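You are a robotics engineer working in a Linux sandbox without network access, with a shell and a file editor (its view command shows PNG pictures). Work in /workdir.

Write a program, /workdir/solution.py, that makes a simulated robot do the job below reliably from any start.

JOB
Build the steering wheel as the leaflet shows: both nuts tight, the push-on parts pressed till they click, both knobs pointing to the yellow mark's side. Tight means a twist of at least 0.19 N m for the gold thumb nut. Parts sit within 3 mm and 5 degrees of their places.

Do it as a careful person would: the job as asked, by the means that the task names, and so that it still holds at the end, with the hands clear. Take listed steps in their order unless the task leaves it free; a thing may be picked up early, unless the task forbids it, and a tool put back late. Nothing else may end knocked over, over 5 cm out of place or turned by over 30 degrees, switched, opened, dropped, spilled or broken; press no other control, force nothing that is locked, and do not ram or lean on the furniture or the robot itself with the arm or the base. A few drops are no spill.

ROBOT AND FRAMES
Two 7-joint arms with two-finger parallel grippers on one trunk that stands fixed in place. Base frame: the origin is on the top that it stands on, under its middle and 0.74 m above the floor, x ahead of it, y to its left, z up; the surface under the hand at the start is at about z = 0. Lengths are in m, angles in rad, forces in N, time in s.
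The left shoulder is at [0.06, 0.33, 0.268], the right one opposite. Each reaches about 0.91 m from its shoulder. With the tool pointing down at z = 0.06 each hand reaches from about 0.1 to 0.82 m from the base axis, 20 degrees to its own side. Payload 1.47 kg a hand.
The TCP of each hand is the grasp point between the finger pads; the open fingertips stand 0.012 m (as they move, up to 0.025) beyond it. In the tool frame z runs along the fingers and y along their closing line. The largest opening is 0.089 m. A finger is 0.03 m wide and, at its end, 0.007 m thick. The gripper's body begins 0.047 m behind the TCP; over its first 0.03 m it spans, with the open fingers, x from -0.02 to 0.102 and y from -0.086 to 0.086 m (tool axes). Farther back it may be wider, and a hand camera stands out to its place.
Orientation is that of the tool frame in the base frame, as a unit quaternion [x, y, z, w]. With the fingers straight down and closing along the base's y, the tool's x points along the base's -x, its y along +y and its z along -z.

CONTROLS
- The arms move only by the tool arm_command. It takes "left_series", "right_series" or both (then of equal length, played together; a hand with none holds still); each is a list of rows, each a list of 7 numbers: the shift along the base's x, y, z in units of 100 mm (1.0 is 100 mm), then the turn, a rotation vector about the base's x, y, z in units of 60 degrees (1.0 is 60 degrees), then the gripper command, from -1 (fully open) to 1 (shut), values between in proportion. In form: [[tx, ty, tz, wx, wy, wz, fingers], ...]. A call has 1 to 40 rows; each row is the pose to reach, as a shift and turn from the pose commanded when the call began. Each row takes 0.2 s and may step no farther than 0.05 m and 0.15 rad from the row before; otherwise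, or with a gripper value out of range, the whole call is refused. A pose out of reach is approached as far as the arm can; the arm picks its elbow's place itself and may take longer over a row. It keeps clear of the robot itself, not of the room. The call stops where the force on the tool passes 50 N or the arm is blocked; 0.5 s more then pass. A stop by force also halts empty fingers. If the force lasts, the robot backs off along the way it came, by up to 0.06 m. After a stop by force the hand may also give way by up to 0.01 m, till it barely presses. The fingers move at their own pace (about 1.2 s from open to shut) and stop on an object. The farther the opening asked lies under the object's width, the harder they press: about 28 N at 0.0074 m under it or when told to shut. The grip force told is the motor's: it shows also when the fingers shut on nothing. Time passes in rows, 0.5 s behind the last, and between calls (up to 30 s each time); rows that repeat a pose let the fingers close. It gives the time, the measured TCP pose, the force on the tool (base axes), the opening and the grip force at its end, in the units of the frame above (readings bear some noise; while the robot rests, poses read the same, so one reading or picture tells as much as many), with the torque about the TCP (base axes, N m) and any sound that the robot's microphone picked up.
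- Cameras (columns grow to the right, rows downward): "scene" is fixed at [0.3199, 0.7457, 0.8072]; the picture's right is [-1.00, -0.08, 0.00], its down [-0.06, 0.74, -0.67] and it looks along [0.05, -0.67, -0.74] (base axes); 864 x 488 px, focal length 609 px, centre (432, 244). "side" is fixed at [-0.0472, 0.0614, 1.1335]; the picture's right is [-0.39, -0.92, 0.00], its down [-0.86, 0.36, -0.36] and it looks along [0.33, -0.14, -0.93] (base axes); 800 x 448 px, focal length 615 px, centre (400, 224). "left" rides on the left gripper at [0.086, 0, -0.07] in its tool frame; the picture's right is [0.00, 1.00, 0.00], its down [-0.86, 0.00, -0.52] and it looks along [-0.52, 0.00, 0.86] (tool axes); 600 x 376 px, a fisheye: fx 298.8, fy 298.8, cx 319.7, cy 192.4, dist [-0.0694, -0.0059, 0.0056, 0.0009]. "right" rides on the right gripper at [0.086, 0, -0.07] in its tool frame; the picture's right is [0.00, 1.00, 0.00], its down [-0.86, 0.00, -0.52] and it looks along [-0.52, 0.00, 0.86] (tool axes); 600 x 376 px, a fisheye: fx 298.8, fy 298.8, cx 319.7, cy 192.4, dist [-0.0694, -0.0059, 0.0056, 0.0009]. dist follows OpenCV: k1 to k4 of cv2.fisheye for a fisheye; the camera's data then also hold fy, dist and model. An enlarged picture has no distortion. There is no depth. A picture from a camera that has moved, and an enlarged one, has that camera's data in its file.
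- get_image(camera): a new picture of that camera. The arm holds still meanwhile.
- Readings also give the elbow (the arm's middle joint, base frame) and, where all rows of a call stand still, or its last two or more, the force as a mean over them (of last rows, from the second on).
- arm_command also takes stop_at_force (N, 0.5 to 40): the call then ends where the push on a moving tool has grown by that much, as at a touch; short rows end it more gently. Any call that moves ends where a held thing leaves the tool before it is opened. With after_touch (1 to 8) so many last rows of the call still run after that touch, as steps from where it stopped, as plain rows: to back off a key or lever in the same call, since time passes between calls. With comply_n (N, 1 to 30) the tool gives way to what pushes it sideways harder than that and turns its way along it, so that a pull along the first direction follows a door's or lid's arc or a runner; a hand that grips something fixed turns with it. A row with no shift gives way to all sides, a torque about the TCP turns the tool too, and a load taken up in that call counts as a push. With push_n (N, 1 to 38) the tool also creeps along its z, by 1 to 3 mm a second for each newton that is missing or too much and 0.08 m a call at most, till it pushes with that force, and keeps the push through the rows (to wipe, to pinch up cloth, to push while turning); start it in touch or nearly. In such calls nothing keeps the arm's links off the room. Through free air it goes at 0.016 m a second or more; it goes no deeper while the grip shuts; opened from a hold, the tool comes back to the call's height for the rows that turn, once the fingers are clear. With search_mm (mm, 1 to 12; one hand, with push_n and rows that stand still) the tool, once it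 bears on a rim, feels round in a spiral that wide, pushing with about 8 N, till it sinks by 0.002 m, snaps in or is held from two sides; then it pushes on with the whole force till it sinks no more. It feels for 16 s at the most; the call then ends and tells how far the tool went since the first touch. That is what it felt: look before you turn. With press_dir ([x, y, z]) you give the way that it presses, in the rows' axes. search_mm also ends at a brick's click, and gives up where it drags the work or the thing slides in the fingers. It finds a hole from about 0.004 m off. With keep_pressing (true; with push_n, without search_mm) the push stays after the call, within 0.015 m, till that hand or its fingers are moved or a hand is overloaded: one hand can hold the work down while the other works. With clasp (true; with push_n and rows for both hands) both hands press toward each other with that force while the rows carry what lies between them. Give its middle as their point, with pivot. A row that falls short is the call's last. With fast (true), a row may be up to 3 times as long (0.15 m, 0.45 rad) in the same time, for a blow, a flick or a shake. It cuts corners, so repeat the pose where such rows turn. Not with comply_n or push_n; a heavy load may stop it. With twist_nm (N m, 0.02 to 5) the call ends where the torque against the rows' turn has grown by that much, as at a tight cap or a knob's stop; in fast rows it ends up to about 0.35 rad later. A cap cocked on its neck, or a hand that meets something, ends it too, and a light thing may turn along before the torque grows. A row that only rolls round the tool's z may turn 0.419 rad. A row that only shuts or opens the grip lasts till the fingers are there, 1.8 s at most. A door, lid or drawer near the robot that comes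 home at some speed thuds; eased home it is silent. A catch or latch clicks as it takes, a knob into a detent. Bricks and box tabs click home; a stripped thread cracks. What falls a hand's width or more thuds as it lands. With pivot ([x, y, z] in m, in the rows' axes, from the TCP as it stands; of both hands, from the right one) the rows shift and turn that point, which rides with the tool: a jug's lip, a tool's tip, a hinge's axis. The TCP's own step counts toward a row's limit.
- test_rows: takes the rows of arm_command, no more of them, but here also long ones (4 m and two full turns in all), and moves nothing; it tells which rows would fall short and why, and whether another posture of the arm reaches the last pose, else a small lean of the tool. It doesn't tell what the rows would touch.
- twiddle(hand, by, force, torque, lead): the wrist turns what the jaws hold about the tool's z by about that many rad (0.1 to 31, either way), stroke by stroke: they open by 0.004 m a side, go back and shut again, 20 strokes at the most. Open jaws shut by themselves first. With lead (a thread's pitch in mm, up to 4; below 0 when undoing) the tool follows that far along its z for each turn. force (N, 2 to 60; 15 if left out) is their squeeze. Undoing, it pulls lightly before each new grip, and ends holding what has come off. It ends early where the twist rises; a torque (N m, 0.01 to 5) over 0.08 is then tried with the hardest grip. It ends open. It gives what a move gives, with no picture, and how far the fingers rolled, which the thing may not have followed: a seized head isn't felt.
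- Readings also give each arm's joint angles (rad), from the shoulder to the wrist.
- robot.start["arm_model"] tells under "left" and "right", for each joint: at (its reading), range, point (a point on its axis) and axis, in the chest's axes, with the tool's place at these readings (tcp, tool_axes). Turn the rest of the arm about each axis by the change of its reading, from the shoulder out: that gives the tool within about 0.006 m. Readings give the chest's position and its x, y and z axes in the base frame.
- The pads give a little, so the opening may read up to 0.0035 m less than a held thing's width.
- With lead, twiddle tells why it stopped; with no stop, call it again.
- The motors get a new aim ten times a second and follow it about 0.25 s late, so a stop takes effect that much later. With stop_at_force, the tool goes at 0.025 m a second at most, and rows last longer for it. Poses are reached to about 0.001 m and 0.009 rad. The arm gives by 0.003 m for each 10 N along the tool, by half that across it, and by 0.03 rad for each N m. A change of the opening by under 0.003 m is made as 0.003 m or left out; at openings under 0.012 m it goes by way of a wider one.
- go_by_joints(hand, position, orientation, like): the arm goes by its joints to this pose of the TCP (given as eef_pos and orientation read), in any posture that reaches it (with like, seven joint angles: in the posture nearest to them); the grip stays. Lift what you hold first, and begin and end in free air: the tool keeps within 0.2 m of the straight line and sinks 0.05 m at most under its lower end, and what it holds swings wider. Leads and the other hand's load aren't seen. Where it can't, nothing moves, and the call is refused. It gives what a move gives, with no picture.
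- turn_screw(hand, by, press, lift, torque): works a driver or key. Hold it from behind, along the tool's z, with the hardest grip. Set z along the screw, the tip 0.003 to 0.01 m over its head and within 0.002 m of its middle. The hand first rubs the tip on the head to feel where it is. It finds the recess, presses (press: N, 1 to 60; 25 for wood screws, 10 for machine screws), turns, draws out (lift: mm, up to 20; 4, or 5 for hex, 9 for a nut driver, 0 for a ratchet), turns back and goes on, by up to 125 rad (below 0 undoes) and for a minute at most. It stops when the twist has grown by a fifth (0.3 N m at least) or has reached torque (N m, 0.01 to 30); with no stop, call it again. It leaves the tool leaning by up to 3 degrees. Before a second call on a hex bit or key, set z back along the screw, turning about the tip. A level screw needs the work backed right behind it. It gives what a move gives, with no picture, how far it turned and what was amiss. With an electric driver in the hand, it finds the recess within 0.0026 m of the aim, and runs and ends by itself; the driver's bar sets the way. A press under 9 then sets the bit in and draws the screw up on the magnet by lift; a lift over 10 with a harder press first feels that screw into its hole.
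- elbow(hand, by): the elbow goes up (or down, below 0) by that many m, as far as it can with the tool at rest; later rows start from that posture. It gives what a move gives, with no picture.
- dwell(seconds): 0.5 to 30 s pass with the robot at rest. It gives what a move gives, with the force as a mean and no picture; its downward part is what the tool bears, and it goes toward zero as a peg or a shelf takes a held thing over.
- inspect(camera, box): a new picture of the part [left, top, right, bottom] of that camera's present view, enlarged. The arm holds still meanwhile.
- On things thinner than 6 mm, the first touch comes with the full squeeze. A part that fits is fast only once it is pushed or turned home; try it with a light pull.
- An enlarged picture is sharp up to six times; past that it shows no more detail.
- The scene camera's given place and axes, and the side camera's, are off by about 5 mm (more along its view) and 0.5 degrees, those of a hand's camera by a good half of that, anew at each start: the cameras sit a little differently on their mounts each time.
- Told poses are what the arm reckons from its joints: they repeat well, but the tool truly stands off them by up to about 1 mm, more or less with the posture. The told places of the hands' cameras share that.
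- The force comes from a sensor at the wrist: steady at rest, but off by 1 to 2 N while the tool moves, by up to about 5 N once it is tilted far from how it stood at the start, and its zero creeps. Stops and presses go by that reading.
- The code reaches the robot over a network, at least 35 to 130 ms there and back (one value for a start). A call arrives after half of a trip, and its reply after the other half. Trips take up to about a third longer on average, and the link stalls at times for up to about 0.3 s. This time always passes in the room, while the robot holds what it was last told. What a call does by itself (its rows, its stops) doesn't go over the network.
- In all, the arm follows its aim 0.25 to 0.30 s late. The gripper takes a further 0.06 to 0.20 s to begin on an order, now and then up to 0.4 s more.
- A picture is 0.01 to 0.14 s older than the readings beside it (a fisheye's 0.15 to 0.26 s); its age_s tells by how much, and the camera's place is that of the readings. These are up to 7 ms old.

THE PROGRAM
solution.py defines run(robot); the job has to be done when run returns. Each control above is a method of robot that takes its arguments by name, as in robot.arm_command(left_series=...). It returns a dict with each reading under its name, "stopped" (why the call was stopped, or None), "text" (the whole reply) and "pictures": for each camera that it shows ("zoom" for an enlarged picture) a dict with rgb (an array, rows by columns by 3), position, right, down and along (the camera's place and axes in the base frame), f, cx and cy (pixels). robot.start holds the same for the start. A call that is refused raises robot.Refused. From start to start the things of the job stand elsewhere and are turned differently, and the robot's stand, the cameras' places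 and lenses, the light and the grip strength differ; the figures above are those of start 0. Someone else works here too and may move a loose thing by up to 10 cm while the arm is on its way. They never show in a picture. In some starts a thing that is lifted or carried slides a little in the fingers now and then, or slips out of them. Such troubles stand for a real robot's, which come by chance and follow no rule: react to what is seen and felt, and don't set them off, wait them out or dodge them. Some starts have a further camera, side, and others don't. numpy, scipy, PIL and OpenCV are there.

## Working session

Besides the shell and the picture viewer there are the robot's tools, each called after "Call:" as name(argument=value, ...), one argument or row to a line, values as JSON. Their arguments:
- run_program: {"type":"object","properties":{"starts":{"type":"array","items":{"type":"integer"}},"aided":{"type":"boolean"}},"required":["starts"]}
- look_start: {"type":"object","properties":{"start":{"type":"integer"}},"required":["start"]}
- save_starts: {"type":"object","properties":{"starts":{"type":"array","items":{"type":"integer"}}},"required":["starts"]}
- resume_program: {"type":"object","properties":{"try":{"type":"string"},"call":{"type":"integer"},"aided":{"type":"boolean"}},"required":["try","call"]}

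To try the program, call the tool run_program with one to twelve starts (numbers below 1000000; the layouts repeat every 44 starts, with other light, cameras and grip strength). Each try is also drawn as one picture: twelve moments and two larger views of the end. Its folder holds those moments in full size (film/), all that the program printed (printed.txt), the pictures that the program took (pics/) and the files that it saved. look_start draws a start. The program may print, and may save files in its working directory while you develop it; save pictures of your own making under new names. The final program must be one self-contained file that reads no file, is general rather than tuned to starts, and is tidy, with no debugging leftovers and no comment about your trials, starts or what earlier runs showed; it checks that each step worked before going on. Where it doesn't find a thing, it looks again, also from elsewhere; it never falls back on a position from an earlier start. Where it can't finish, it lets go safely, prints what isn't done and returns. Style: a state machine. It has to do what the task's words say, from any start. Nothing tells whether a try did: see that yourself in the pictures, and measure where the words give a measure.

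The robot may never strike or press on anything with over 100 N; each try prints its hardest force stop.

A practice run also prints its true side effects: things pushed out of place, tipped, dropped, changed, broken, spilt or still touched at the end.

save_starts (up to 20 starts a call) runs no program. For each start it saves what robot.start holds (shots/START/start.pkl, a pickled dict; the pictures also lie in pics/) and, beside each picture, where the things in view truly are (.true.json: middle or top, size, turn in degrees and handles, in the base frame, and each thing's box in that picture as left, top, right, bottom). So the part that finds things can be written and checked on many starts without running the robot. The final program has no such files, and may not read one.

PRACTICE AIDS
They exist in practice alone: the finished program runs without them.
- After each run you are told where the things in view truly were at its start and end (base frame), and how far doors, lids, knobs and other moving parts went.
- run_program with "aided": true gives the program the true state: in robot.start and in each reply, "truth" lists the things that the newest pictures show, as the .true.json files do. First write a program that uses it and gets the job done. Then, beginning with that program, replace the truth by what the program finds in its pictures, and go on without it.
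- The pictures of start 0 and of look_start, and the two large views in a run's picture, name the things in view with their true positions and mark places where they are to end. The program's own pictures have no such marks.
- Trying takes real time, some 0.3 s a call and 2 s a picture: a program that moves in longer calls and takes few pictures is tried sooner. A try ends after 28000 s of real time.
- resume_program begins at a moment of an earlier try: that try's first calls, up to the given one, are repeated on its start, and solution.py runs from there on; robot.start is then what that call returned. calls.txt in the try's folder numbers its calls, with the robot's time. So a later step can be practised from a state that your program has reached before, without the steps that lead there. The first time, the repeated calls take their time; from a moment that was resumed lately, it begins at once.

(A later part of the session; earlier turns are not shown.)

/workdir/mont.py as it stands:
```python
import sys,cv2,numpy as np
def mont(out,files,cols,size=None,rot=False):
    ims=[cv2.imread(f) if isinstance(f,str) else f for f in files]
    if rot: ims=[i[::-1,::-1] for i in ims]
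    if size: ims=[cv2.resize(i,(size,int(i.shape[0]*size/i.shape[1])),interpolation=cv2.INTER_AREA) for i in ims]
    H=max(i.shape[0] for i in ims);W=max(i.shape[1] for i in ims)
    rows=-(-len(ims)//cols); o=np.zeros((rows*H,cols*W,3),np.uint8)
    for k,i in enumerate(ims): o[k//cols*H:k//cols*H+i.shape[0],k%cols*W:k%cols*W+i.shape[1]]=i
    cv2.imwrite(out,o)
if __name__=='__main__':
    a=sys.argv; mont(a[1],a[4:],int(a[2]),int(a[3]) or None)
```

Call:
run_program(
  starts=[0],
  aided=true,
)

```text
start 0: the program ran to its end; ended at 34 s after 43 calls; force stops 0; side effects: none; picture: runs/005_start0/film.png
truly, at the start (base frame, m): green circuit board middle [0.413, 0.314, 0.006], turned 72.0 degrees; aluminium face plate middle [0.402, -0.335, 0.008], turned -35.0 degrees; dash display middle [0.185, 0.231, 0.01], turned 9.0 degrees; shift light bar middle [0.482, -0.043, 0.006], turned 89.0 degrees; gold thumb nut middle [0.298, 0.093, 0.008], turned 76.0 degrees; gold thumb nut middle [0.24, -0.334, 0.008], turned 11.0 degrees; orange knob middle [0.209, -0.484, 0.009], turned -69.0 degrees; purple knob middle [0.215, 0.16, 0.009], turned -30.0 degrees; red button cap middle [0.164, -0.377, 0.007], turned 44.0 degrees; yellow button cap middle [0.375, -0.485, 0.007], turned 113.0 degrees; green button cap middle [0.271, -0.13, 0.007], turned 101.0 degrees; blue button cap middle [0.232, -0.116, 0.007], turned -101.0 degrees; red hand grip middle [0.57, 0.22, 0.01], turned 123.0 degrees; red hand grip middle [0.593, -0.371, 0.01], turned 0.0 degrees; carbon wheel plate middle [0.381, -0.07, 0.044], turned -90.0 degrees; leaflet middle [0.652, -0.074, 0.133], turned -89.0 degrees
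truly, at the end (base frame, m): green circuit board middle [0.413, 0.314, 0.006], turned 72.0 degrees; aluminium face plate middle [0.402, -0.335, 0.008], turned -35.0 degrees; dash display middle [0.185, 0.231, 0.01], turned 9.0 degrees; shift light bar middle [0.482, -0.043, 0.006], turned 89.0 degrees; gold thumb nut middle [0.298, 0.093, 0.008], turned 76.0 degrees; gold thumb nut middle [0.24, -0.334, 0.008], turned 11.0 degrees; orange knob middle [0.209, -0.484, 0.009], turned -69.0 degrees; purple knob middle [0.215, 0.16, 0.009], turned -30.0 degrees; red button cap middle [0.164, -0.377, 0.007], turned 44.0 degrees; yellow button cap middle [0.375, -0.485, 0.007], turned 113.0 degrees; green button cap middle [0.271, -0.13, 0.007], turned 101.0 degrees; blue button cap middle [0.232, -0.116, 0.007], turned -101.0 degrees; red hand grip middle [0.57, 0.22, 0.01], turned 123.0 degrees; red hand grip middle [0.593, -0.371, 0.01], turned 0.0 degrees; leaflet middle [0.652, -0.074, 0.133], turned -89.0 degrees; carbon wheel plate middle [0.381, -0.07, 0.044], turned -90.0 degrees
ove t=12.8 right [0.2802, -0.3353, 0.0879] [0.2 0.2 0. ] F [0.1, -0.1, -0.1] M [0.04, 0.03, 0.01] gap 0.0888 0.0 stop None ["right joints allow a turn about the tool's z of: [6.283, -0.698]"]
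move t=14.2 right [0.28, -0.3351, 0.1885] [0.2 0.  0. ] F [0.1, -0.1, -0.1] M [0.03, 0.01, 0.01] gap 0.0888 0.0 stop None ["right joints allow a turn about the tool's z of: [6.283, -1.047]"]
move t=16.8 right [0.4149, -0.4848, 0.0867] [-0.1  0.1  0. ] F [0.0, 0.0, 0.3] M [0.0, 0.0, 0.01] gap 0.0888 0.1 stop None ["right joints allow a turn about the tool's z of: [6.283, -0.349]"]
move t=19.0 right [0.4147, -0.4854, 0.1858] [-0.1  0.1  0. ] F [-0.1, -0.2, -0.1] M [0.05, 0.0, 0.01] gap 0.0888 0.1 stop None ["right joints allow a turn about the tool's z of: [6.283, -0.349]"]
move t=20.7 right [0.2487, -0.4832, 0.0895] [ 0.  -0.1  0. ] F [0.1, 0.0, 0.2] M [0.01, 0.02, 0.0] gap 0.0888 0.2 stop None ["right joints allow a turn about the tool's z of: [6.283, 0.0]"]
move t=22.1 right [0.2493, -0.483, 0.1898] [-0.1 -0.2  0. ] F [0.2, 0.0, -0.3] M [0.02, 0.01, -0.01] gap 0.0888 0.1 stop None ["right joints allow a turn about the tool's z of: [6.283, -0.524]"]
move t=23.7 right [0.3501, -0.3498, 0.3007] [-0.2  0.   0. ] F [0.3, 0.7, 0.0] M [-0.09, 0.04, 0.01] gap 0.0888 0.1 stop None ["right joints allow a turn about the tool's z of: [6.283, -1.396]"]
move t=25.5 left [0.4527, 0.3145, 0.1362] [ 0.1  0.3 -0.1] F [0.1, -0.2, -0.1] M [0.02, 0.0, 0.0] gap 0.0888 0.1 stop None ["left joints allow a turn about the tool's z of: [0.698, -6.109]"]
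move t=26.9 left [0.4528, 0.3144, 0.2367] [ 0.  -0.1  0. ] F [0.2, 0.1, 0.1] M [0.0, 0.01, 0.01] gap 0.0888 0.1 stop None ["left joints allow a turn about the tool's z of: [0.873, -6.109]"]
move t=28.9 left [0.2249, 0.2305, 0.0888] [ 0.1 -0.2 -0.1] F [0.1, 0.4, -0.4] M [-0.05, 0.01, 0.0] gap 0.0888 0.1 stop None ["left joints allow a turn about the tool's z of: [1.222, -3.665]"]
move t=30.2 left [0.2246, 0.2312, 0.1895] [ 0.  -0.1  0. ] F [0.0, 0.2, 0.3] M [-0.04, -0.01, 0.0] gap 0.0888 0.0 stop None ["left joints allow a turn about the tool's z of: [1.745, -4.363]"]
move t=32.7 left [0.6103, 0.2189, 0.0896] [ 0.1  0.2 -0.1] F [0.0, -0.3, 0.2] M [0.03, -0.02, -0.01] gap 0.0888 0.0 stop None ["left joints allow a turn about the tool's z of: [0.0, -6.283]"]
move t=34.0 left [0.6101, 0.2193, 0.1902] [ 0.1  0.2 -0.1] F [-0.1, 0.1, 0.4] M [-0.02, -0.02, 0.01] gap 0.0888 0.1 stop None ["left joints allow a turn about the tool's z of: [0.0, -6.283]"]
```

View /workdir/v/leaf.png

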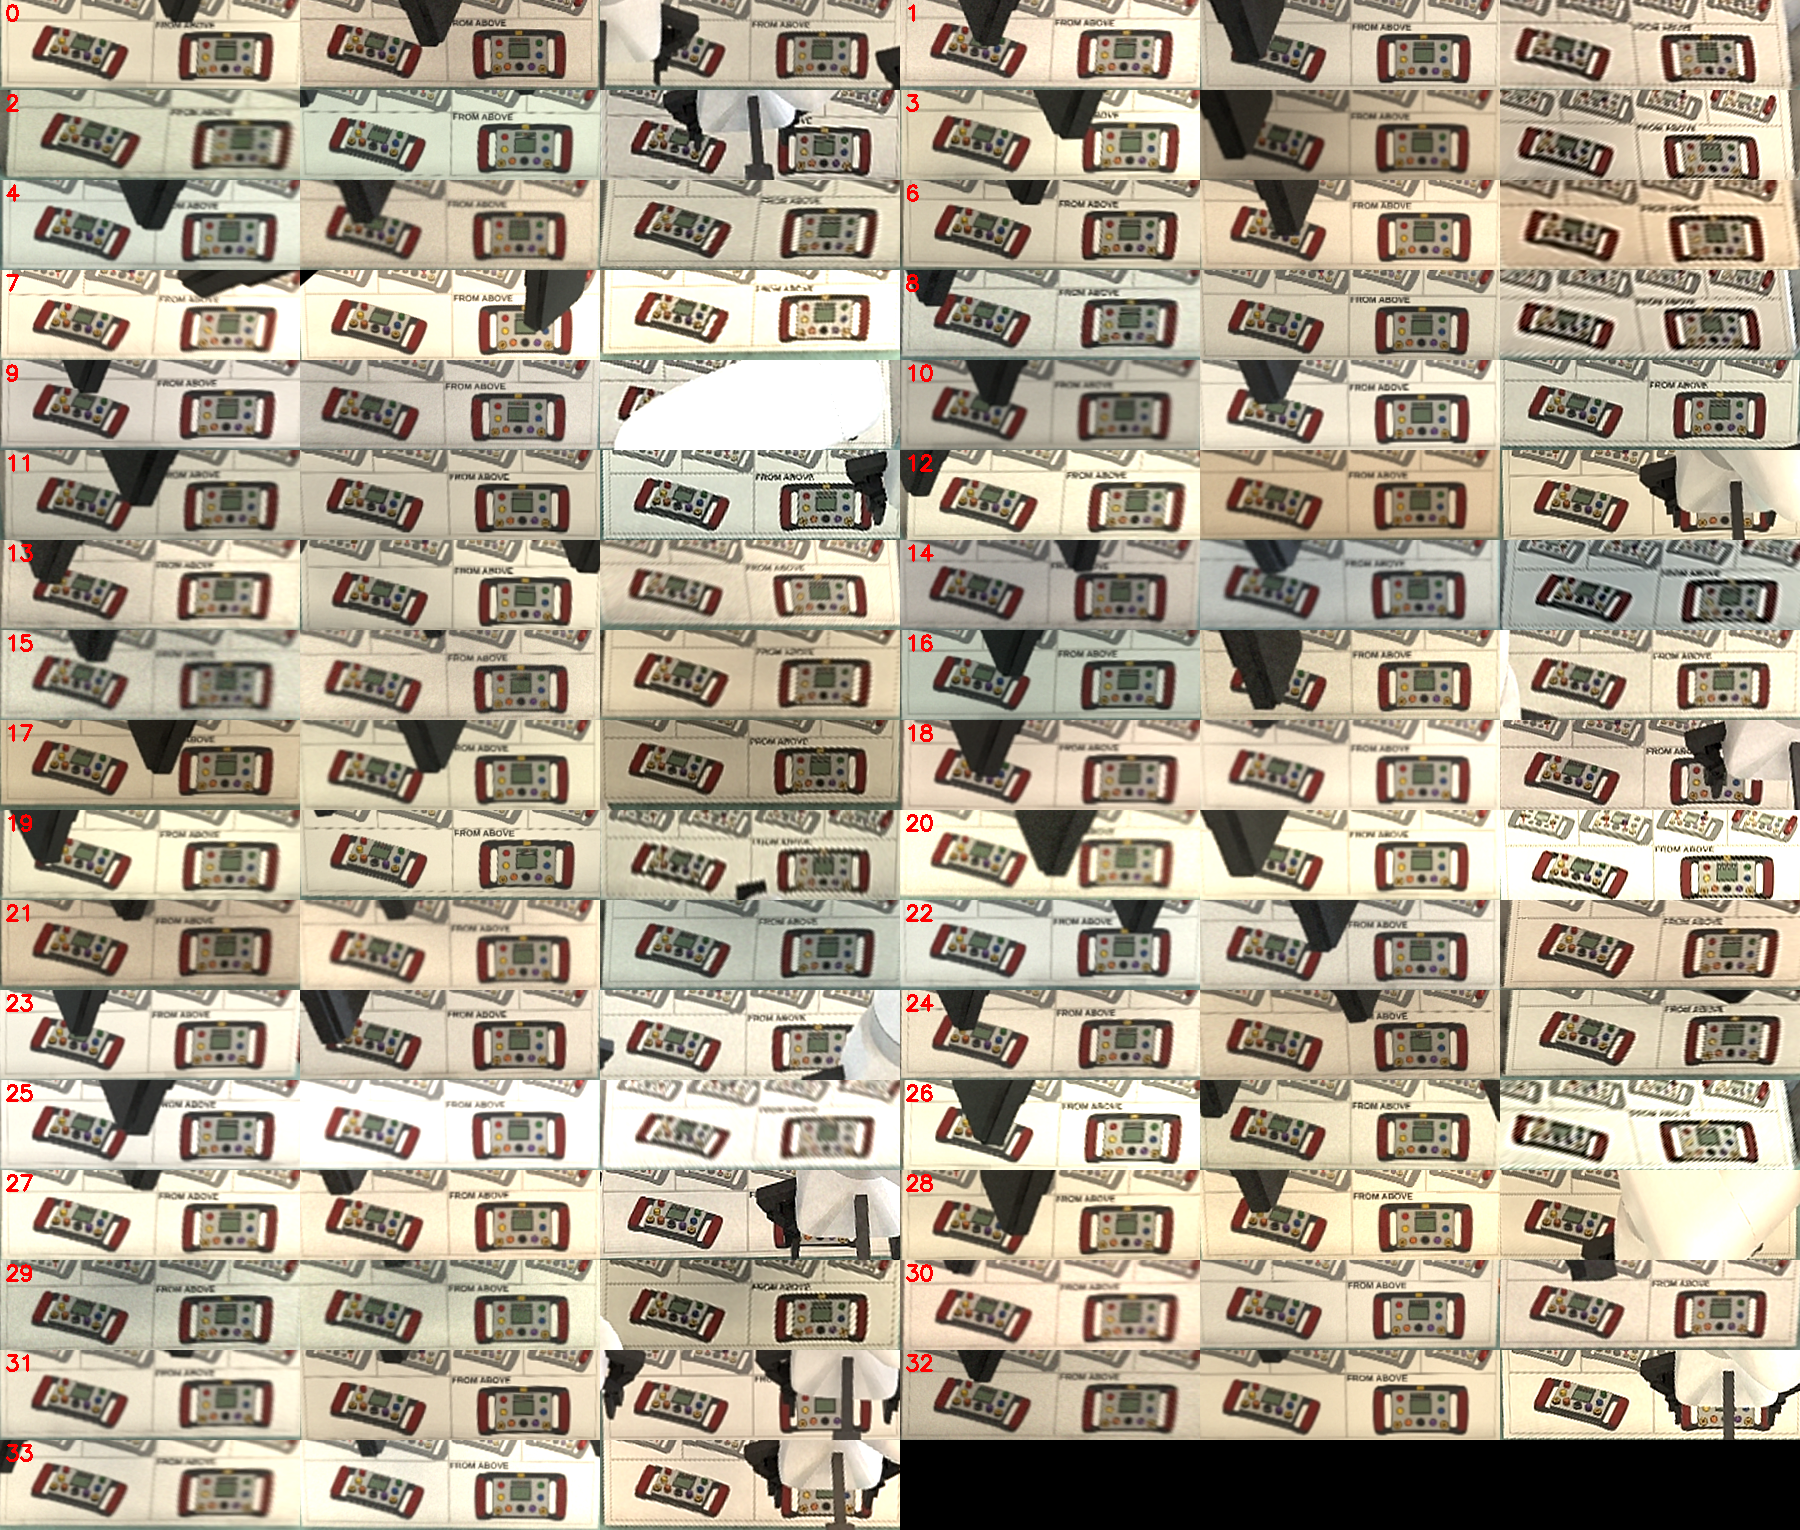

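```bash
cd /workdir; head -c 600 runs/005_start0/printed.txt; python3 -c "
from mont import *
d='runs/005_start0/'
f=lambda n: (255*(cv2.imread(d+n+'.png')/255)**0.65).astype(np.uint8)
mont('v/a.png',[f(n) for n in ['wheel_z','wheel_d0','wheel_d1','wheel_d2','wheel_d3','wheel_d4']],3)
mont('v/b.png',[f(n) for n in ['face_z','face_d0','face_d1','face_d2','face_d3','board_z']],3)
mont('v/c.png',[f(n) for n in ['nut_z','ocap_z','oknob_z','disp_z','grip_z','disp_f']],3)
"
```

```text
{'name': 'green circuit board', 'centre': [0.413, 0.314, 0.006], 'size': [0.15, 0.1, 0.012], 'yaw': 72.0, 'tilt': 0, 'foot_top_z': [0.0, 0.012]}
move t=2.0 left [0.2999, 0.3501, 0.2999] [-0.1  0.   0. ] F [0.0, 0.1, -0.3] M [0.0, -0.01, 0.0] gap 0.0888 0.0 stop None ["left joints allow a turn about the tool's z of: [1.571, -6.283]"]
move t=3.8 right [0.4211, -0.07, 0.1801] [-0.2 -0.2  0. ] F [-0.6, -0.3, -0.1] M [0.04, -0.08, 0.0] gap 0.0888 0.1 stop None ["right joints allow a turn about the tool's z of: [5.411, -1.222]"]
move t=5.5 right [0.421, -0.07, 0.2799] [ 0.2 -0.2  0. ] F [0.1, -0.2, 
```

View /workdir/v/a.png

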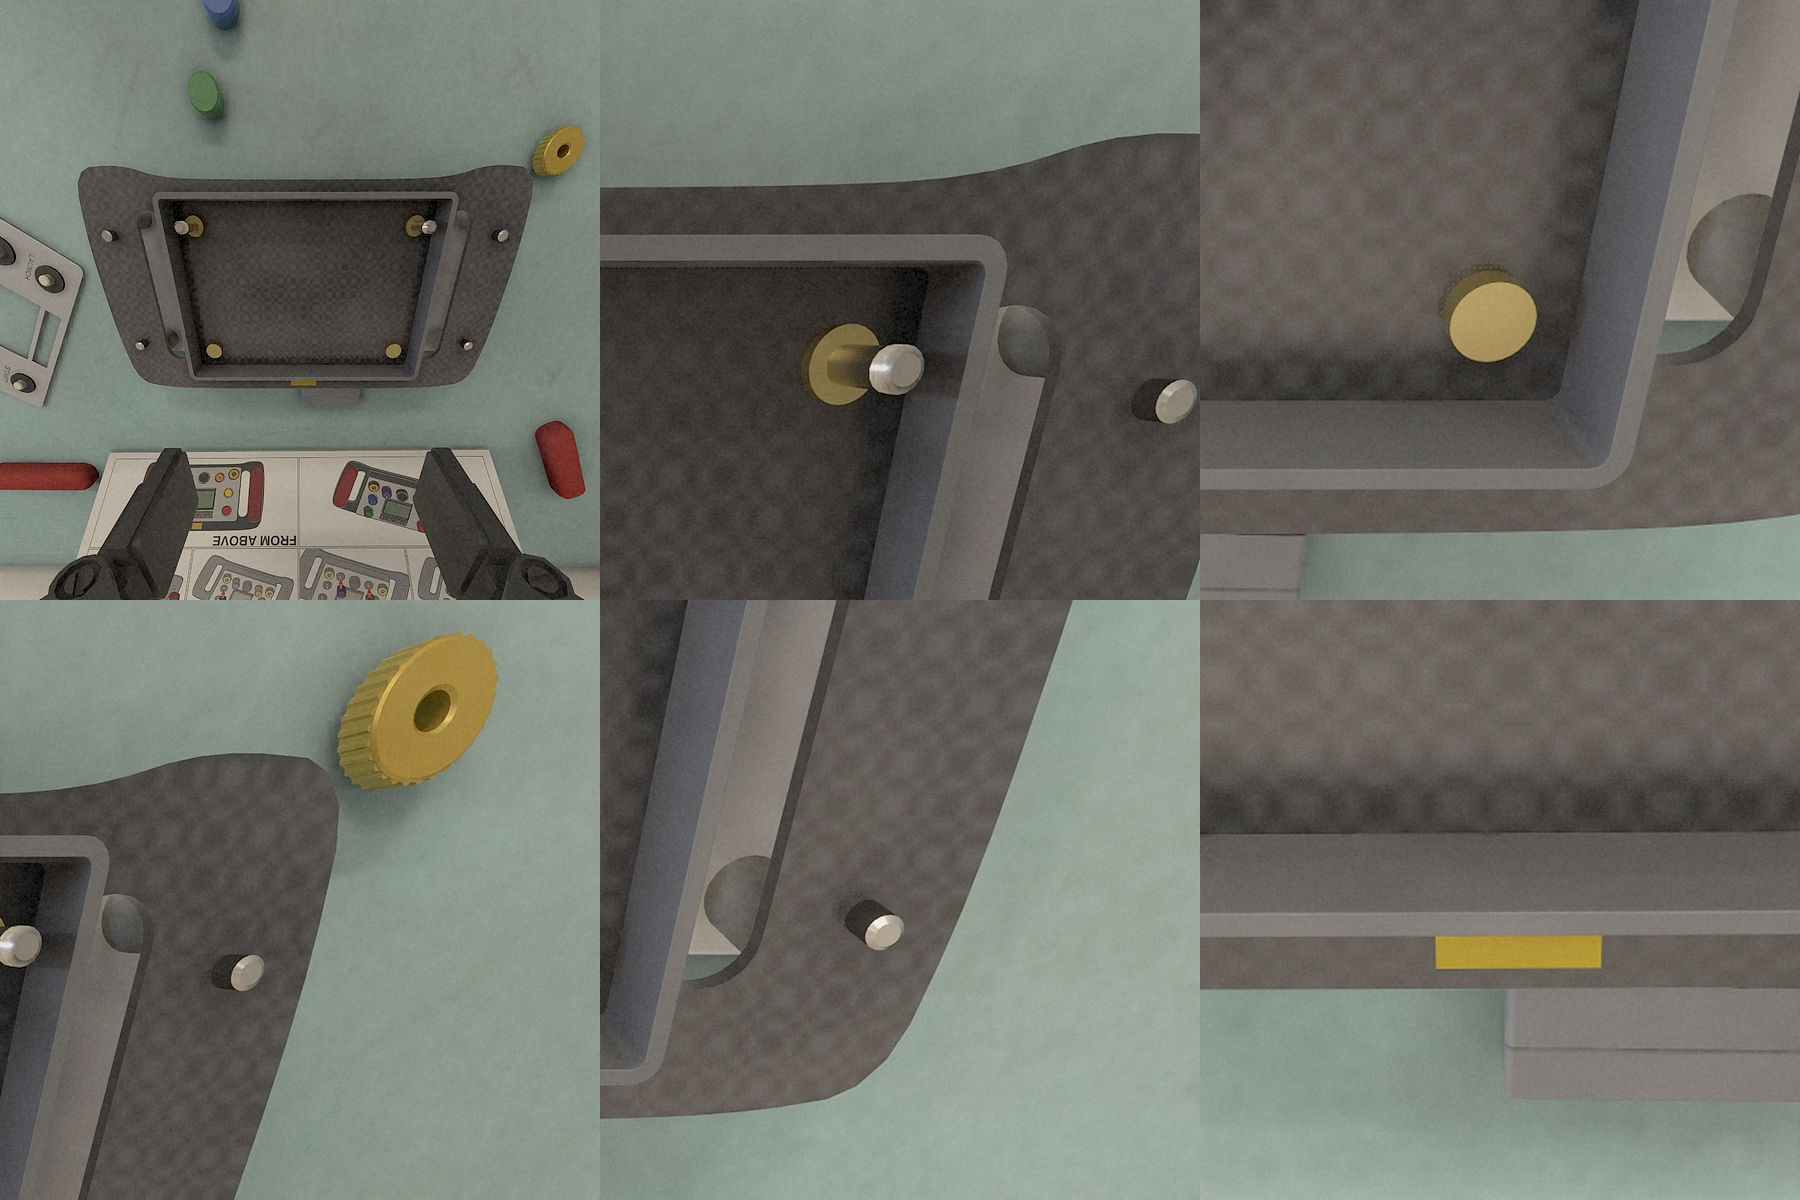

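View /workdir/v/b.png

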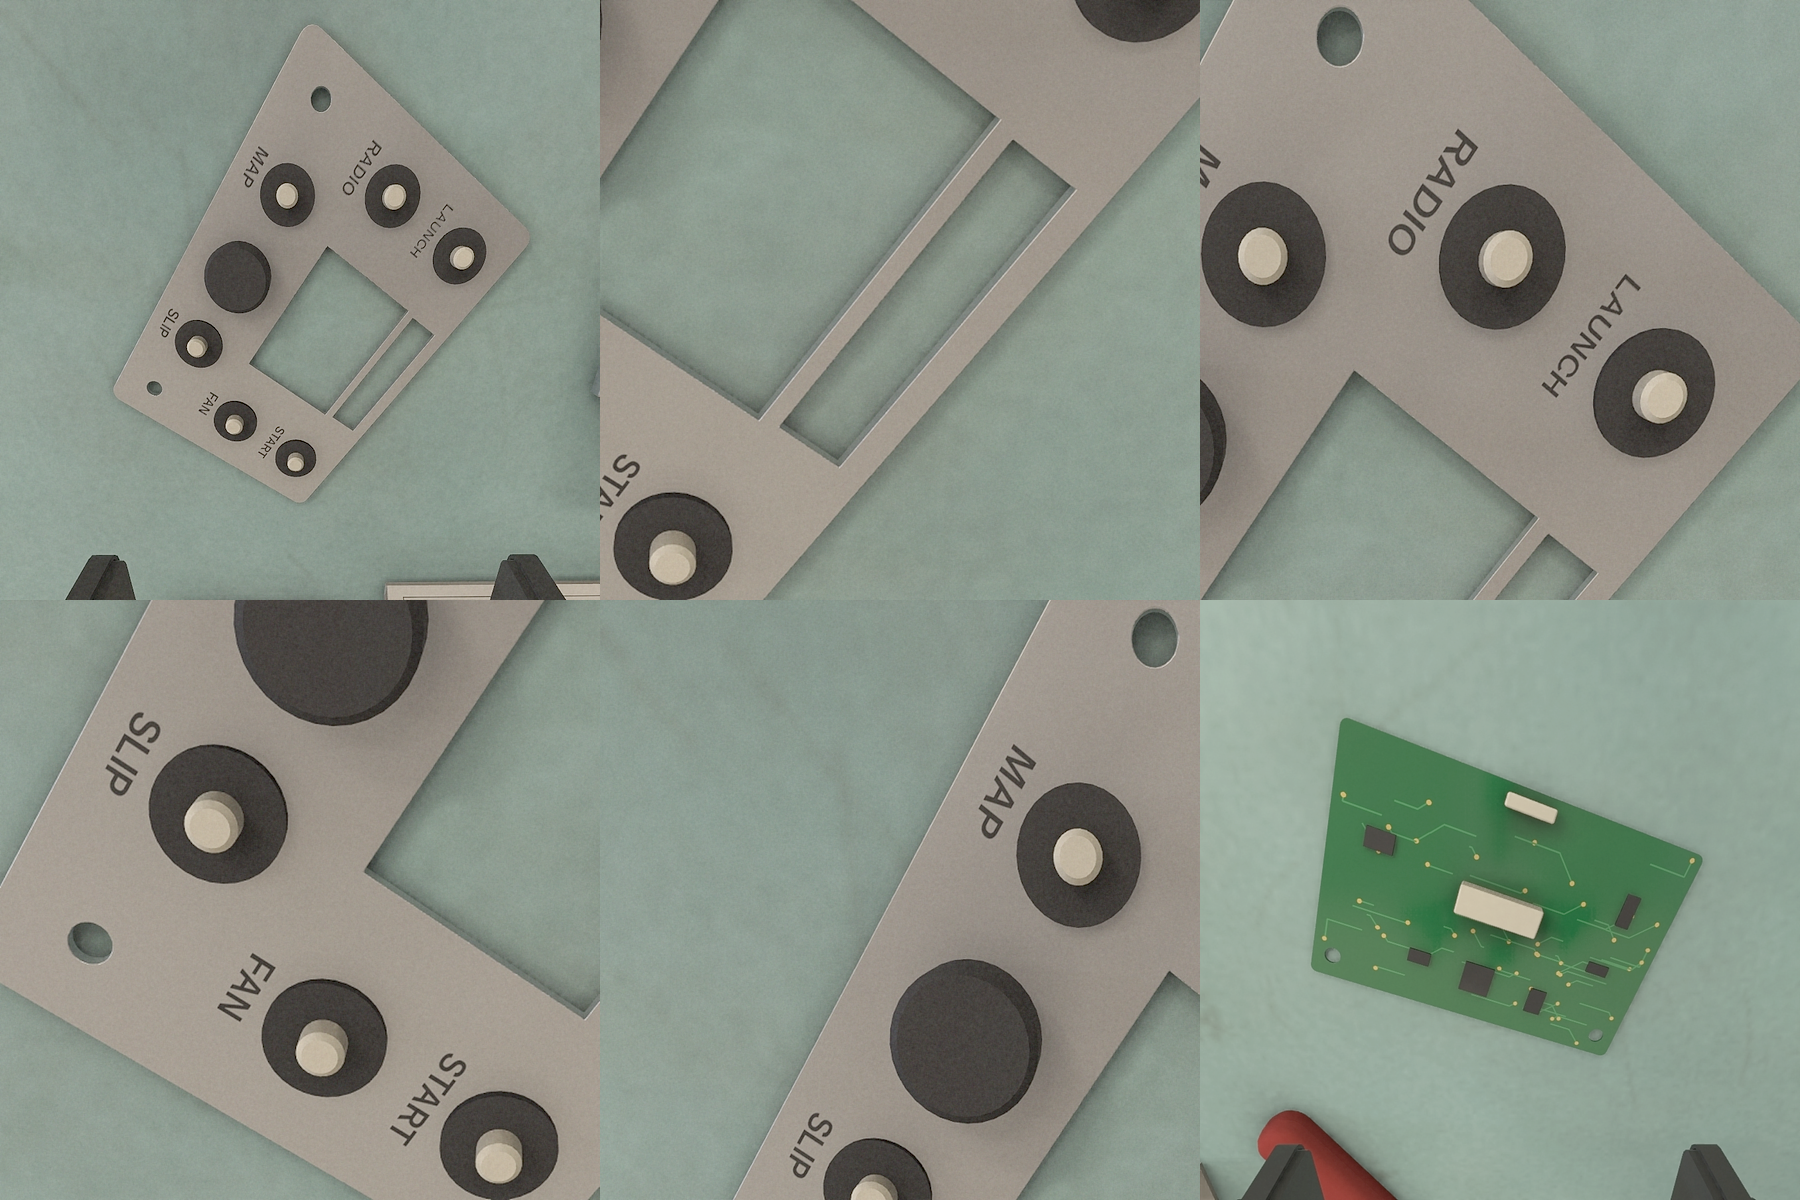

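View /workdir/v/c.png

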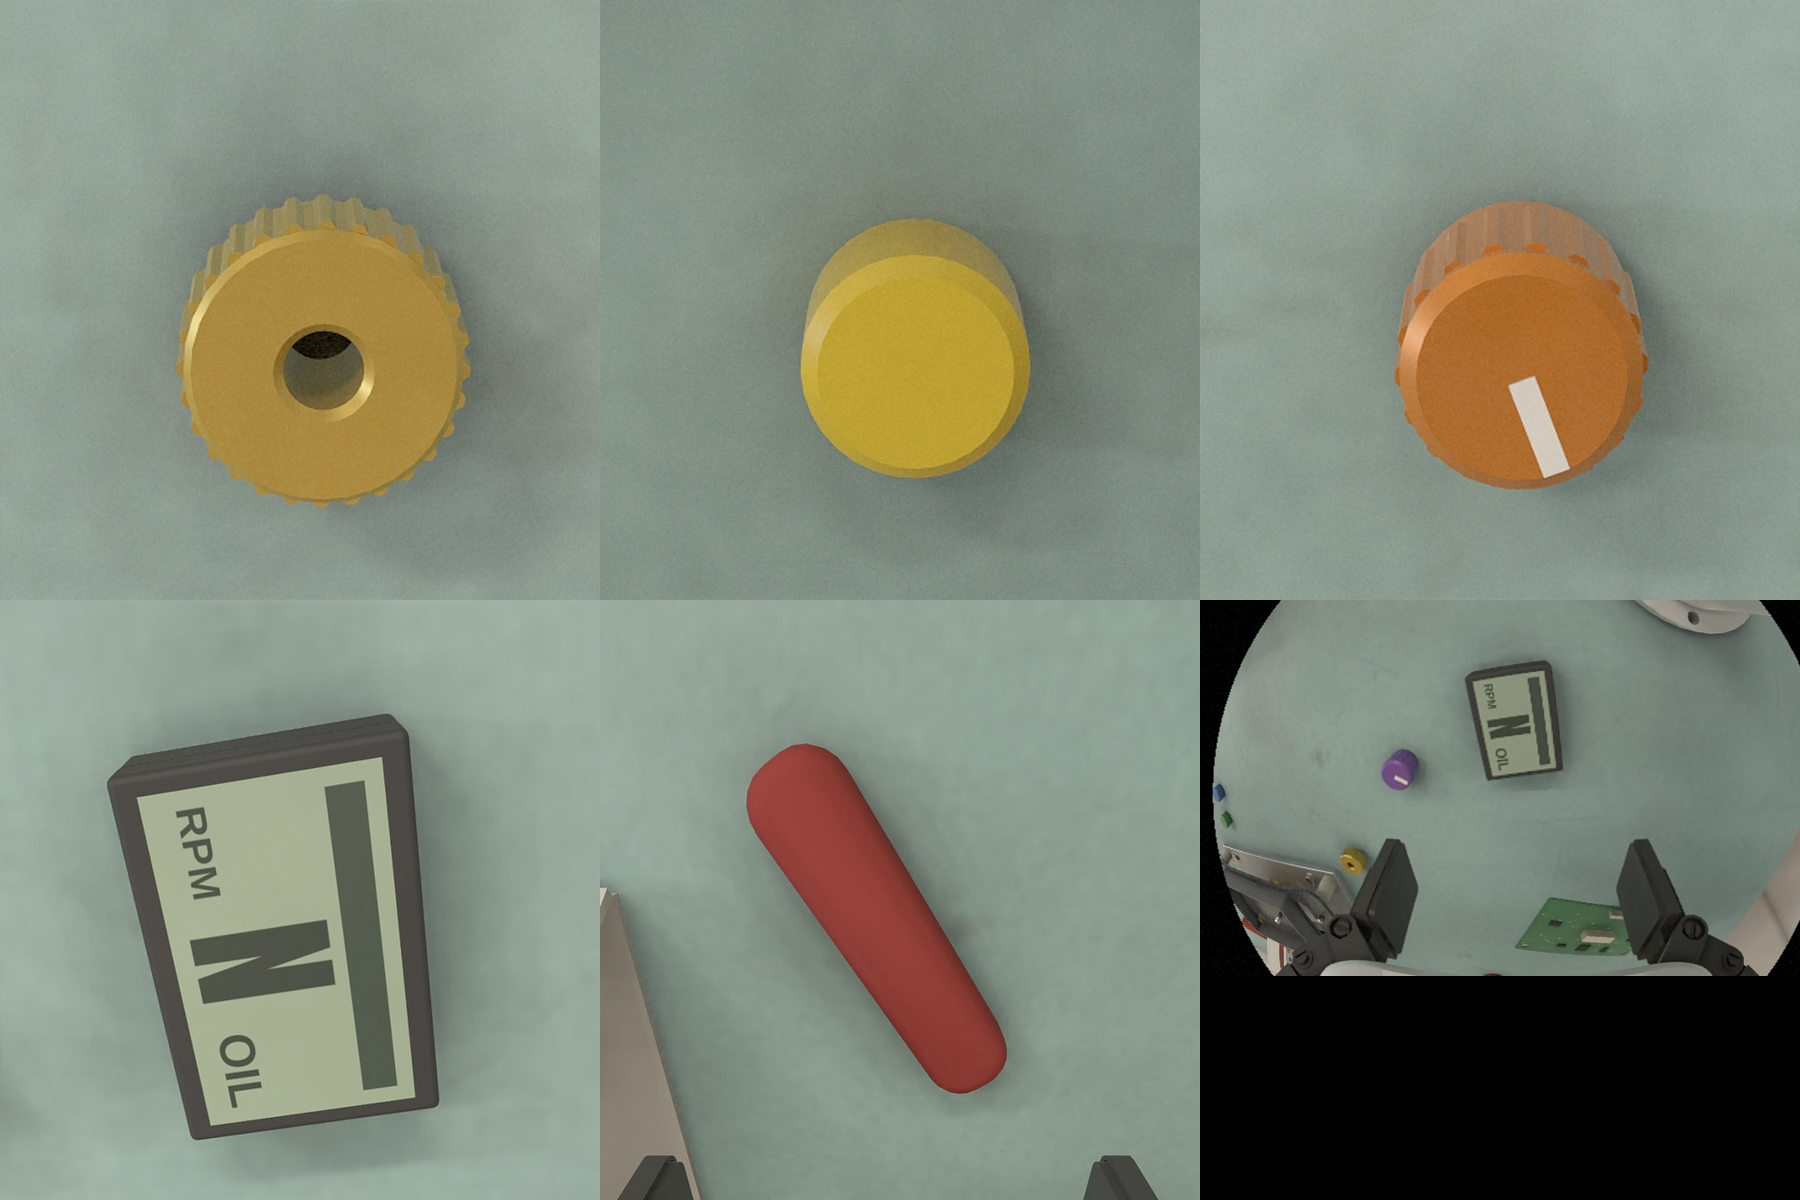

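```bash
cd /workdir; python3 -c "
from mont import *
mont('v/a.png',[f'shots/{s}/pics/000_scene.png' for s in range(6,34)],4,480)
mont('v/b.png',[f'shots/{s}/pics/000_left.png' for s in range(0,30)],5,380)
"
```

```text
(no output)
```

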